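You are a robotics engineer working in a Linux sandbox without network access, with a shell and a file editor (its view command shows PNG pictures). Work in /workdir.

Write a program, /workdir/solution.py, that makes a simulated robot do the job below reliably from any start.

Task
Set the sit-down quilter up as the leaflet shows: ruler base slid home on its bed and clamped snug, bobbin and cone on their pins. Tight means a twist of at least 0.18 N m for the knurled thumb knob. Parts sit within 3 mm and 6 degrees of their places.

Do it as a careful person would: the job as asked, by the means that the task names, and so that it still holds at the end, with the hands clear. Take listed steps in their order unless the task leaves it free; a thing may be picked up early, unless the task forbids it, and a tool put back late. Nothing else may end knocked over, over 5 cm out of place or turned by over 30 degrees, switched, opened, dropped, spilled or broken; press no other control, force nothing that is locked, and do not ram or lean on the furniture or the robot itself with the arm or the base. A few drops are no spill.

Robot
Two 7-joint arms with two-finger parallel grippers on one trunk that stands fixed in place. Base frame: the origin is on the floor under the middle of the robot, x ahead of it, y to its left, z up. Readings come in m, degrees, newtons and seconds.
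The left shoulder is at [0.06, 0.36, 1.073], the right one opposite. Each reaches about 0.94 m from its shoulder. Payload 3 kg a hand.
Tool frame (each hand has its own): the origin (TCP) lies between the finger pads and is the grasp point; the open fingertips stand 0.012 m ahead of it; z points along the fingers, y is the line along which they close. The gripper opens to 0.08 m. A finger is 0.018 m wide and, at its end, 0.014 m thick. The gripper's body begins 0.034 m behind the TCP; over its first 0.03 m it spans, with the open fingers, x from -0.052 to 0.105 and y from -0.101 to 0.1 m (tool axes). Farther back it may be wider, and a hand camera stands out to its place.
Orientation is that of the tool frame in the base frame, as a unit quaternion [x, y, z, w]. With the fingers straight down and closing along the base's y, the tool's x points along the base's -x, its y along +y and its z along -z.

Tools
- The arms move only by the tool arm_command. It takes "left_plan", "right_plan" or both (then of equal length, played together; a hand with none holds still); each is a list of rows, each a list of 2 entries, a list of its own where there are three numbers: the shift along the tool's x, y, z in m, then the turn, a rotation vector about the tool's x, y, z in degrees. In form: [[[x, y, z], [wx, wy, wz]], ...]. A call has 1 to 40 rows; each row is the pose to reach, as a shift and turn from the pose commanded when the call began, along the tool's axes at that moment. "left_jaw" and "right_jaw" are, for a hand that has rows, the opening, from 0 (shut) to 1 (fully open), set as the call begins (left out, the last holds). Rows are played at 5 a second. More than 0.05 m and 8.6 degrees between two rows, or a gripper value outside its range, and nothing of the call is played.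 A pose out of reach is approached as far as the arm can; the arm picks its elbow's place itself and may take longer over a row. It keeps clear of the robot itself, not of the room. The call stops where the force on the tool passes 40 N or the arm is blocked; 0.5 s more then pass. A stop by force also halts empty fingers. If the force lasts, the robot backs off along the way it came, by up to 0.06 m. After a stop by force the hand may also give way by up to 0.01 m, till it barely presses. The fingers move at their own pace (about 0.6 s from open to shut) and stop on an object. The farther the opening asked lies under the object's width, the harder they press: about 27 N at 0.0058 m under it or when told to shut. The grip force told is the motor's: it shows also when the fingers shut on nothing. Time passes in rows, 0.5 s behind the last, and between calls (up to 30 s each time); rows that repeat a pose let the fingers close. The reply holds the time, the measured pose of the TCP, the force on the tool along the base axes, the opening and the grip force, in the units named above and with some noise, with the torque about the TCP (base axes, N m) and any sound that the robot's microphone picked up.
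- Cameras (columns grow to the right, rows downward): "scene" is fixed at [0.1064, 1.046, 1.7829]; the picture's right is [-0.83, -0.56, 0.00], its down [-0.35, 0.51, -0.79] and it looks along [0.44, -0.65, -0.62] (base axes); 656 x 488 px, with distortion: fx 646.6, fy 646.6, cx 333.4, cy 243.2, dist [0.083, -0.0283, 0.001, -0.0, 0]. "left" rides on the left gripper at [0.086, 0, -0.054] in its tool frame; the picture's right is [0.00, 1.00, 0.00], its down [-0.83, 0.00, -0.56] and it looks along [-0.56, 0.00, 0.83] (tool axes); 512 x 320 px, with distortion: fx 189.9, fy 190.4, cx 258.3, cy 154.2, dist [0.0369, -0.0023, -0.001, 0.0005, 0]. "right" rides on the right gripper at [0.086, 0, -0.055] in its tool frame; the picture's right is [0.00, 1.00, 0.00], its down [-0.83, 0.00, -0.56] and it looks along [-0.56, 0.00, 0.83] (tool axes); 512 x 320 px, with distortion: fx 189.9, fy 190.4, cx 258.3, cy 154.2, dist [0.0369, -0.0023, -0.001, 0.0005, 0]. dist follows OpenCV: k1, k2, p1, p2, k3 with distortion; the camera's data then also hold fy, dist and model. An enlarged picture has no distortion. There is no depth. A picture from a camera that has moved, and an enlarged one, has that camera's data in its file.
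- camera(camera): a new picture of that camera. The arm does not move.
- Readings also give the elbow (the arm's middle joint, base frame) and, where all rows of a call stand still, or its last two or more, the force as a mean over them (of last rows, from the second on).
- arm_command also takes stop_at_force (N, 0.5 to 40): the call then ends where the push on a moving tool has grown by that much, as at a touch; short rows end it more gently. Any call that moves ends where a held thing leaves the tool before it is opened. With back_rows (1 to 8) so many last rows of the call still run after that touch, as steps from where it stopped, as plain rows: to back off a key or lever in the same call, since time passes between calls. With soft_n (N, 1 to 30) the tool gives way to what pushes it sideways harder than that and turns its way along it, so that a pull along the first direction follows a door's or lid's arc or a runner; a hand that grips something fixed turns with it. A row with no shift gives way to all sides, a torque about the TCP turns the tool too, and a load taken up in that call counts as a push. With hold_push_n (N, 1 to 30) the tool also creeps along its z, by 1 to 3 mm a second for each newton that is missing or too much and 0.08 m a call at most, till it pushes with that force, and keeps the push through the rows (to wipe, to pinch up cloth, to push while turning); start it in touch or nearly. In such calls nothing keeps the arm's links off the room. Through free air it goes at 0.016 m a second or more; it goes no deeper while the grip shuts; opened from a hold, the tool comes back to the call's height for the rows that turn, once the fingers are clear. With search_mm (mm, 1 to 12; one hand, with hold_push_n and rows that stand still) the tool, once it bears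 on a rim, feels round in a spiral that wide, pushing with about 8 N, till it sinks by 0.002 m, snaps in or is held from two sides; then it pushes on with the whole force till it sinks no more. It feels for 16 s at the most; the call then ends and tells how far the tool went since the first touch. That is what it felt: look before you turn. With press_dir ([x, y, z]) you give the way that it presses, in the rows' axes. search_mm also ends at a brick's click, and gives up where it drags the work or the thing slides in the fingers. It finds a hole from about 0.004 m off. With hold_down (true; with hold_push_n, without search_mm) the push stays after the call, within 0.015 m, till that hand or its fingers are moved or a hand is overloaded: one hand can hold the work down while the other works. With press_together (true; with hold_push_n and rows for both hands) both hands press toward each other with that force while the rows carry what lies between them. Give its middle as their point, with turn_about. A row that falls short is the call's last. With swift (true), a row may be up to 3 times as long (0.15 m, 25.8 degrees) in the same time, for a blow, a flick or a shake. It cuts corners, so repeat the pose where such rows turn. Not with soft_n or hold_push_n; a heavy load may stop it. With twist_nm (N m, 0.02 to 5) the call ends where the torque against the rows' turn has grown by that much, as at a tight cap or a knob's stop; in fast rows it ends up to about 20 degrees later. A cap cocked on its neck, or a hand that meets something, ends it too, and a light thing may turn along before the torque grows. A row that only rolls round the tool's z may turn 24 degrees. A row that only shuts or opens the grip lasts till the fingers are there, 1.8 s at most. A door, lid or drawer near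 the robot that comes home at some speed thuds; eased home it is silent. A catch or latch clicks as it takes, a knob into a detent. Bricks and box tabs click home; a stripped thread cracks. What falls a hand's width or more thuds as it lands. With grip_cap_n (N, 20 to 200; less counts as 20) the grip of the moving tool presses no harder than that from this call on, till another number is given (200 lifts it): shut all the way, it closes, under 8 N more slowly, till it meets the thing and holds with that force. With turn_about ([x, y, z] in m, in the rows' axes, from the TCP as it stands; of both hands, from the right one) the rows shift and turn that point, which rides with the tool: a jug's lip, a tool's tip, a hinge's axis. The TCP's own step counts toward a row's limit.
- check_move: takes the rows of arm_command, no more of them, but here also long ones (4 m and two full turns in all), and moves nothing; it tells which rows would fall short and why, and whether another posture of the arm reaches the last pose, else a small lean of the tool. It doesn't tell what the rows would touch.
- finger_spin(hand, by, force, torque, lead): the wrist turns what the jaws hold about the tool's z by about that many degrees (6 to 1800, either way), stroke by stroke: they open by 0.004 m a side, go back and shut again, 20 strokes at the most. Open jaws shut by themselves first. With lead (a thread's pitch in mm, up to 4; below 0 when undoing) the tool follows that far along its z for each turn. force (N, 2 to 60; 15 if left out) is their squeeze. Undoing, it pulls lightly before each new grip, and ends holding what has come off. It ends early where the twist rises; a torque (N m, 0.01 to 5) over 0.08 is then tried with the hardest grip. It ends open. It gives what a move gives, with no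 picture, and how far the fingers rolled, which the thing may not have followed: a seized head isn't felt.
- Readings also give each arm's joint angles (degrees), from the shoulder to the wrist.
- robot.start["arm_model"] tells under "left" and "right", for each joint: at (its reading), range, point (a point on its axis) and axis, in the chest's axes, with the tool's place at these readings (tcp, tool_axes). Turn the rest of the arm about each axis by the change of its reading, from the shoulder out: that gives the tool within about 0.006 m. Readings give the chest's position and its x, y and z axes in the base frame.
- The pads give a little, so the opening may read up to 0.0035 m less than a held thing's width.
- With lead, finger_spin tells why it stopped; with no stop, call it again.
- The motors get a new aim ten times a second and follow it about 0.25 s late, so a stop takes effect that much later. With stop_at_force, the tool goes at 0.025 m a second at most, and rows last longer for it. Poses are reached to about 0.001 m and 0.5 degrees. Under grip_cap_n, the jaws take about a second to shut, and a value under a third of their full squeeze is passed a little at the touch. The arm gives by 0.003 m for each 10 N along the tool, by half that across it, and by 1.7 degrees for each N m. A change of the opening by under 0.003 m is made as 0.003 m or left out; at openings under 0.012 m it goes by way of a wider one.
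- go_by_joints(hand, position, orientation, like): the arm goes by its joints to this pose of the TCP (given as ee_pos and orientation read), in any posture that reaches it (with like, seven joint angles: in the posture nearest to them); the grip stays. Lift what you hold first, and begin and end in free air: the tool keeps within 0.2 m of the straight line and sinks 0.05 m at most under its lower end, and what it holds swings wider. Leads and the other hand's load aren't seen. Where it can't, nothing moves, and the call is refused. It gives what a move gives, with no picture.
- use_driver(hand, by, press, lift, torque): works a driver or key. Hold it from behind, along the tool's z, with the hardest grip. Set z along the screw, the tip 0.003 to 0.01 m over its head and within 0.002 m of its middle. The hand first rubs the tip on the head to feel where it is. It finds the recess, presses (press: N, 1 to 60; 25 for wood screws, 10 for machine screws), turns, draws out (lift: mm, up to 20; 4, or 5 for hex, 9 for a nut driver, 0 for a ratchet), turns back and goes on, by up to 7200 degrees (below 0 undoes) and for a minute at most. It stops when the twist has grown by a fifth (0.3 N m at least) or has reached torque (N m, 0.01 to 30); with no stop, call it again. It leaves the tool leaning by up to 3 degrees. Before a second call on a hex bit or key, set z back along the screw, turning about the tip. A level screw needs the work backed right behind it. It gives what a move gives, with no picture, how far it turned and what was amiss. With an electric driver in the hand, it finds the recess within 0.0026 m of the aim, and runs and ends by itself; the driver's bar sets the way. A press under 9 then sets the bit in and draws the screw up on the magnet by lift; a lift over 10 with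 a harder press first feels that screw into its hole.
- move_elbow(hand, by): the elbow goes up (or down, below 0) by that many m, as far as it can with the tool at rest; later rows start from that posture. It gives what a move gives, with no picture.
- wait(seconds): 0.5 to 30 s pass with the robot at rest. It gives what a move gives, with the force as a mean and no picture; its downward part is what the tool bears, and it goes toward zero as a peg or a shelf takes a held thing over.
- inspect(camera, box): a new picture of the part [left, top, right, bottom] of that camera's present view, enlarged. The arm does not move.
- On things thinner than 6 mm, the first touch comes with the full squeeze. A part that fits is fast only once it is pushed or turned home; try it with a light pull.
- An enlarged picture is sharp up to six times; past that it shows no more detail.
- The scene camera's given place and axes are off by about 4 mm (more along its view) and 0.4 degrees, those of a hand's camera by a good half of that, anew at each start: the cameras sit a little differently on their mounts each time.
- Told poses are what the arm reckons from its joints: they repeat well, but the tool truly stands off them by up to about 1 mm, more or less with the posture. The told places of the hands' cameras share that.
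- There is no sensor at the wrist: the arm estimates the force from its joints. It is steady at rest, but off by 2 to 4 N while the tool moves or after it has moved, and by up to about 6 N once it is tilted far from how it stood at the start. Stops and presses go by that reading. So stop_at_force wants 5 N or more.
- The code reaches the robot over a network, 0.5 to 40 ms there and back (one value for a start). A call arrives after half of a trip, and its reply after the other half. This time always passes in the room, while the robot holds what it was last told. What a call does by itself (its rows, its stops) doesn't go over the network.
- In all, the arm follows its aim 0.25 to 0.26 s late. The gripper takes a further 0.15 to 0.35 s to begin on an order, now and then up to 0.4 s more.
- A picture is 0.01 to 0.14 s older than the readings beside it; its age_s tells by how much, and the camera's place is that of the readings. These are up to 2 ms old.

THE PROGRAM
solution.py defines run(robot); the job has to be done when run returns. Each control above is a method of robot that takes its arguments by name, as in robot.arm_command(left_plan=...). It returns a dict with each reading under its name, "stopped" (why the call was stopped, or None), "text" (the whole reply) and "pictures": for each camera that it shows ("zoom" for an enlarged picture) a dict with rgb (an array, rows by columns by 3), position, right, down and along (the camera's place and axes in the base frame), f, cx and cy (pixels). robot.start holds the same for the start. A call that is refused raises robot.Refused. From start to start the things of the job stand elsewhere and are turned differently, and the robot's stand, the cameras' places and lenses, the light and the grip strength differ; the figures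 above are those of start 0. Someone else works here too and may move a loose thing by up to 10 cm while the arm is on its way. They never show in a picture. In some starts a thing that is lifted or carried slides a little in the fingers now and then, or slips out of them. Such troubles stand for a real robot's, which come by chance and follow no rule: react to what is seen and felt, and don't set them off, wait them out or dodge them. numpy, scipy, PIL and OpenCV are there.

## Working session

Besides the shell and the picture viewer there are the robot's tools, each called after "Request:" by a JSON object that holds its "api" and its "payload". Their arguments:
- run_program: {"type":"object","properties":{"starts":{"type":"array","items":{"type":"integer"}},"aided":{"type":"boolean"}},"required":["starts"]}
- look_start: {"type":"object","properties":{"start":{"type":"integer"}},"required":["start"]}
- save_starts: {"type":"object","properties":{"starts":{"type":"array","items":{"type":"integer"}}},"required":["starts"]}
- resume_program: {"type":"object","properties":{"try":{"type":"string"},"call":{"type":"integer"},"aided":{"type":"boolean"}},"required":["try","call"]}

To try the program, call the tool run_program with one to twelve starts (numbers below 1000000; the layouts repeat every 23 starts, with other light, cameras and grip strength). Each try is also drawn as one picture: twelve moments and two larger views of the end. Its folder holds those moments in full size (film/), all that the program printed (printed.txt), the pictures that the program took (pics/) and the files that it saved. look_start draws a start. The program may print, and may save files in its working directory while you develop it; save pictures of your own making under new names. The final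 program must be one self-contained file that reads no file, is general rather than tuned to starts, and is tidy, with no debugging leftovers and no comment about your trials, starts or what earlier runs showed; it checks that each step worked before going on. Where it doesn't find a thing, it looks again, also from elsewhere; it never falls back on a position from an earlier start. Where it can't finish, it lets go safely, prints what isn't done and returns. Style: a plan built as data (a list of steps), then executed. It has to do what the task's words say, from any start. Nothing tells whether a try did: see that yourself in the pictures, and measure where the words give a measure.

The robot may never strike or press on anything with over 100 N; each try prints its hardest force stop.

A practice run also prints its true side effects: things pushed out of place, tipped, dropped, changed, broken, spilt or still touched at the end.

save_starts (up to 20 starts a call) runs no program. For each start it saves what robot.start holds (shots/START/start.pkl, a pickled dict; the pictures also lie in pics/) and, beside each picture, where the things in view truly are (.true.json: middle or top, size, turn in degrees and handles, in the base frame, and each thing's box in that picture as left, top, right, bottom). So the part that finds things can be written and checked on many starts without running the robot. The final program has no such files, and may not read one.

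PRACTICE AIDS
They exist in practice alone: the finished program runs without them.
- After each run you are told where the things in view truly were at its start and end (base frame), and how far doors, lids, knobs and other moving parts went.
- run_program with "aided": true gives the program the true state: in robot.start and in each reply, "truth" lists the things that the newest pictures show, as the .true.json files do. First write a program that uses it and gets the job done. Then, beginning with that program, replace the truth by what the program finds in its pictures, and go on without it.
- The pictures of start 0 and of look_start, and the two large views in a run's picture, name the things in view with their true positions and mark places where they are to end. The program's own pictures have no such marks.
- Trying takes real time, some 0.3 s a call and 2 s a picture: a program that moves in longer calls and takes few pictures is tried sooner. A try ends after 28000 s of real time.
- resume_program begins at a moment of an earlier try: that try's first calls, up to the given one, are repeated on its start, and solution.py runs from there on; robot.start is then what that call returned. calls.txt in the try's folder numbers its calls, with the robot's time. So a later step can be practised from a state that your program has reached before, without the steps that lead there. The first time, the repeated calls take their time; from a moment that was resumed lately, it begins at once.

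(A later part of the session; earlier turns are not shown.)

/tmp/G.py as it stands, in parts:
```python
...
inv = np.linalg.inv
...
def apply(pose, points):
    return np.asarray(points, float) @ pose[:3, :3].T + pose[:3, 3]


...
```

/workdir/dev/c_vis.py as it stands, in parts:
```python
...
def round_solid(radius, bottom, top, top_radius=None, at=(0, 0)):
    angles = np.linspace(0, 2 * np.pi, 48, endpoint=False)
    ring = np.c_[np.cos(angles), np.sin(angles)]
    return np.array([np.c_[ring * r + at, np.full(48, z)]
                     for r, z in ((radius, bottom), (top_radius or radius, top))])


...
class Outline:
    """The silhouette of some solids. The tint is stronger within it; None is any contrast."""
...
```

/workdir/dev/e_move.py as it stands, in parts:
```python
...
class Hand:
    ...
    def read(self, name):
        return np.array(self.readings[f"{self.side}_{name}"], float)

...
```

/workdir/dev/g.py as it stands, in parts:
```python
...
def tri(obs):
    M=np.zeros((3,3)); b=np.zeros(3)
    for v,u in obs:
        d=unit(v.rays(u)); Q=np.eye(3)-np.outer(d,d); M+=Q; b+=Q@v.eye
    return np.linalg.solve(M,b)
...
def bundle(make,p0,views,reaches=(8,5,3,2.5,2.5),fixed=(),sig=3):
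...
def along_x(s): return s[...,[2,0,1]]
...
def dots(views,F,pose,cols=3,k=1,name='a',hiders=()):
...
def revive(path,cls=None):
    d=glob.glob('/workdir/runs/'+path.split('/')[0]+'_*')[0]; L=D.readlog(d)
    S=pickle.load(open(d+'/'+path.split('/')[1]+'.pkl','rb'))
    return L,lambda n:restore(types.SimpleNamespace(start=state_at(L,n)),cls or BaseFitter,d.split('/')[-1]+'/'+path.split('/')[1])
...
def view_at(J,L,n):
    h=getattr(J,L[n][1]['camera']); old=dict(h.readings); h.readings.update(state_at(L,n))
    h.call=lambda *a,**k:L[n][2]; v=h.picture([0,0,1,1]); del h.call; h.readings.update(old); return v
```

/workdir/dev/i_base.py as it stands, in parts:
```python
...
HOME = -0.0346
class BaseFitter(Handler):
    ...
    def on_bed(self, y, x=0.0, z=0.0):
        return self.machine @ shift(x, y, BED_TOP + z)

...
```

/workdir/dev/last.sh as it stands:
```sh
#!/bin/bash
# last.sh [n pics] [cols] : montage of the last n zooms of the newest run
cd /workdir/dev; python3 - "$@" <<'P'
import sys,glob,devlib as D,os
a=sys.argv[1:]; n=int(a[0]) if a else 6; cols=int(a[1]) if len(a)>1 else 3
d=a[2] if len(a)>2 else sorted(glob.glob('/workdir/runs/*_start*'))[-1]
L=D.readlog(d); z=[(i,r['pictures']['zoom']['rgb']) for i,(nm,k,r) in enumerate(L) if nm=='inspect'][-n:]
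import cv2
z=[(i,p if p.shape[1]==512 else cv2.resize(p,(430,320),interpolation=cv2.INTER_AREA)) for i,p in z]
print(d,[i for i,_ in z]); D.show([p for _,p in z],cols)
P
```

Request:
{"api": "resume_program", "payload": {"try": "runs/018_start0", "call": 88}}

```text
start 0: the program ran to its end; ended at 159 s after 39 calls; force stops 0; side effects: none; picture: runs/019_start0/film.png
truly, at the start (base frame, m): slotted ruler base middle [0.759, 0.491, 0.783], turned 82.0 degrees; clamp jaw middle [0.649, 0.255, 0.761], turned -62.0 degrees; thrust washer middle [0.68, 0.195, 0.758], turned -62.0 degrees; brass bobbin middle [0.618, 0.018, 0.745], turned -83.0 degrees; quilting thread cone middle [0.682, -0.239, 0.79], turned 164.0 degrees; knurled thumb knob middle [0.704, 0.149, 0.772], turned -62.0 degrees
truly, at the end (base frame, m): slotted ruler base middle [0.843, 0.149, 0.842], turned -90.0 degrees; clamp jaw middle [0.649, 0.255, 0.761], turned -62.0 degrees; quilting thread cone middle [0.682, -0.239, 0.79], turned 164.0 degrees; knurled thumb knob middle [0.704, 0.148, 0.772], turned -58.0 degrees; small ribbed board middle [0.675, 0.206, 0.75], turned -62.0 degrees; leaflet middle [1.07, 0.375, 0.873], turned -82.0 degrees
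cpu 2 SAVED state at call 39
```

```bash
cd /workdir/dev; tail -3 ../runs/018_start0/calls.txt; cat $(ls -d ../runs/*_start* | tail -1)/trace.txt | grep -v go_ | cut -c1-200; ./last.sh 8 4
```

```text
86 108.1 s arm_command
87 108.1 s inspect
88 108.1 s inspect
[4] arm r3 t115 [0.4497,-0.5204,1.1401] F[0.52,0.91,-0.7] M[-0.1,0.2,-0.01] g0.0801/0.1 q[-2,-26,-18,134,-8,72,-15]  
[5] arm l5 t117 [0.7057,0.2309,0.9129] F[0.2,-2.56,-2.45] M[-0.09,-0.46,0.26] g0.0299/0.0 q[69,46,-52,123,-139,50,-79]  
[13] arm l3 t129 [0.8303,0.3295,0.9272] F[0.24,0.22,0.03] M[0.01,-0.03,0.22] g0.04/0.0 q[-12,54,24,61,-21,69,-80] {'left_jaw': 0.5} 
[14] arm l4 t131 [0.8299,0.3295,0.8869] F[0.19,0.31,-0.78] M[0.06,0.04,0.21] g0.04/0.0 q[-12,56,23,63,-21,65,-79]  
[15] arm l14 t134 [0.83,0.2736,0.8872] F[0.92,1.9,0.82] M[-0.2,0.21,0.22] g0.04/0.1 q[-7,57,23,61,-21,66,-75] {'stop_at_force': 10} 
None
[16] arm l10 t136 [0.8301,0.2722,0.8874] F[1.3,2.0,-1.0] M[-0.15,0.3,0.22] g0.04/0.2 q[-7,57,23,60,-21,66,-75] {'stop_at_force': 7} STOP stopped in row 7 (left hand): the force on the tool changed by 
       ["stopped in row 7 (left hand): the force on the tool changed by as much as was asked; the commanded pose now lies on the row's line, as far along as the tool got"]
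stopped in row 7 (left hand): the force on the tool changed by as much as was asked; the commanded pose now lies on the row's line, as far along as the tool got
touch [-0.      0.002   0.0004]
[17] arm l5 t137 [0.8305,0.2805,0.9367] F[1.04,-0.22,-0.44] M[0.11,0.28,0.2] g0.04/0.0 q[-8,54,24,59,-20,70,-76]  
[20] arm l3 t144 [0.4497,0.5201,1.1398] F[0.44,0.42,-0.31] M[-0.15,0.1,0.27] g0.04/0.0 q[-24,-25,1,134,0,71,-23]  
[25] arm r3 t151 [0.6548,0.1162,0.866] F[2.51,0.36,-0.62] M[-0.33,0.5,-0.03] g0.0801/0.0 q[48,45,-4,94,-111,44,-39] {'right_jaw': 1.0} 
[28] arm r4 t152 [0.7113,0.1158,0.845] F[3.26,0.28,-0.53] M[-0.35,0.56,0.07] g0.0801/0.1 q[44,54,-5,81,-111,40,-43] {'right_jaw': 1.0} 
[31] arm r6 t154 [0.706,0.0954,0.8487] F[2.18,-0.19,-0.91] M[-0.19,0.32,0.23] g0.0801/0.0 q[38,50,-3,85,-158,26,-14] {'right_jaw': 1.0} 
[37] arm r3 t159 [0.7062,0.1358,0.8487] F[2.21,0.64,-1.39] M[-0.38,0.3,0.03] g0.0801/0.1 q[32,69,29,62,-107,77,-58] {'right_jaw': 1.0} 
SAVED state at call 39
/workdir/runs/019_start0 [26, 27, 29, 30, 32, 33, 38, 39]
```

View /workdir/pics/a.png

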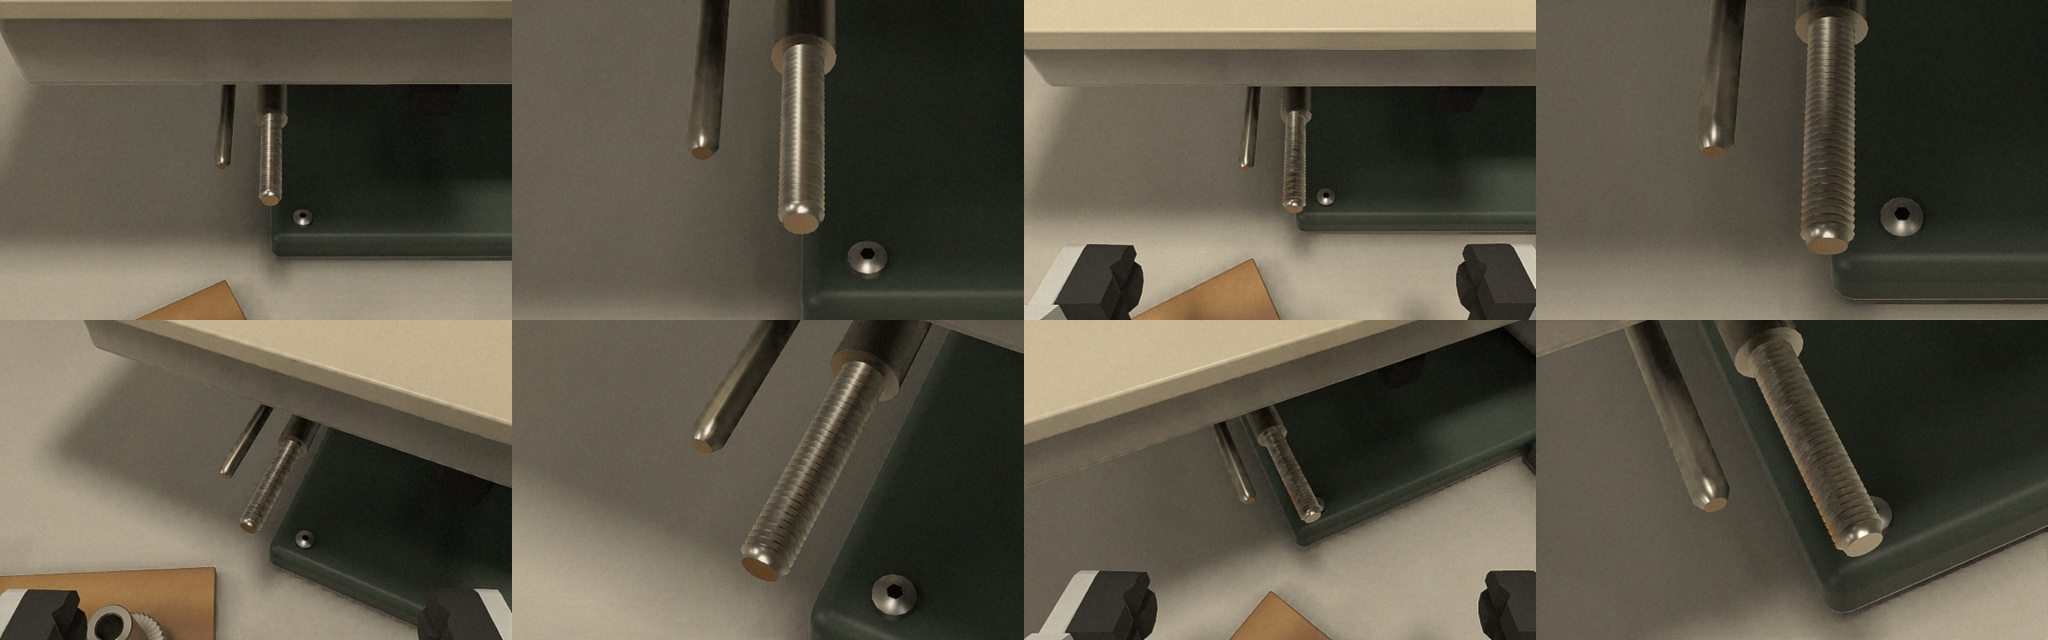

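```bash
cd /workdir/dev; cat > t33.py <<'E'
exec(open('g.py').read())
L,mk=revive('019/state'); J=mk(39)
V=[view_at(J,L,n) for n in (26,27,29,30,32,33,38,39)]
B=J.on_bed(HOME+0.0024)
def make(p):
    p={k:v/1000 for k,v in p.items()}; s=(p['sy'],p['sz']); g=(p['gy'],p['gz'])
    st=Outline([along_x(round_solid(p['tr'],p['sx'],p['sx']+0.0015,0.0034,s)),along_x(round_solid(p['sr'],p['sx']+p['sc'],p['vx'],at=s)),along_x(round_solid(p['vr'],p['vx'],-0.025,at=s))],None,keep=lambda q:q[:,0]<-0.027)
    gd=Outline([along_x(round_solid(p['gt'],p['gx'],p['gx']+p['gc'],p['gr'],g)),along_x(round_solid(p['gr'],p['gx']+p['gc'],-0.025,at=g))],None,keep=lambda q:q[:,0]<-0.03)
    face=Outline([along_x(round_solid(p['tr'],p['sx'],p['sx']+0.0001,at=s)),along_x(round_solid(p['gt'],p['gx'],p['gx']+0.0001,at=g))],None)
    return [st,gd,face],B
inb=lambda q:apply(inv(B),q)*1000
print(inb(tri([(V[1],(290,223)),(V[3],(291,245)),(V[5],(250,249)),(V[7],(328,224))])),inb(tri([(V[1],(190,153)),(V[3],(178,150)),(V[5],(192,126)),(V[7],(179,185))])),inb(tri([(V[1],(292,54)),(V[3],(296,25)),(V[5],(353,54)),(V[7],(235,34))])))
t=inb(tri([(V[1],(290,223)),(V[3],(291,245)),(V[5],(250,249)),(V[7],(328,224))])); g=inb(tri([(V[1],(190,153)),(V[3],(178,150)),(V[5],(192,126)),(V[7],(179,185))]))
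p=dict(sx=t[0],sy=t[1],sz=t[2],gx=g[0],gy=g[1],gz=g[2],tr=2.7,sr=3.9,sc=3,vx=-40,vr=6,gt=1.8,gr=3,gc=3)
p=bundle(make,p,V[1::2],reaches=(5,4,3,2.5,2.5))
F,_=make(p); dots(V[1::2],F,B,2,2)
E
python3 t33.py
```

```text
[-80.2253 -55.4066 -68.1579] [-64.1225 -37.3047 -68.5103] [-41.2038 -55.4224 -66.6354]
share 0.8 sx=-80.83±0.08 sy=-55.20±0.03 sz=-67.27±0.14 gx=-64.96±0.14 gy=-37.26±0.04 gz=-67.36±0.19 tr=2.90±0.08 sr=4.00±0.03 sc=3.12±0.27 vx=-41.07±0.22 vr=6.13±0.07 gt=1.72±0.10 gr=2.99±0.04 gc=1.95±0.24
```

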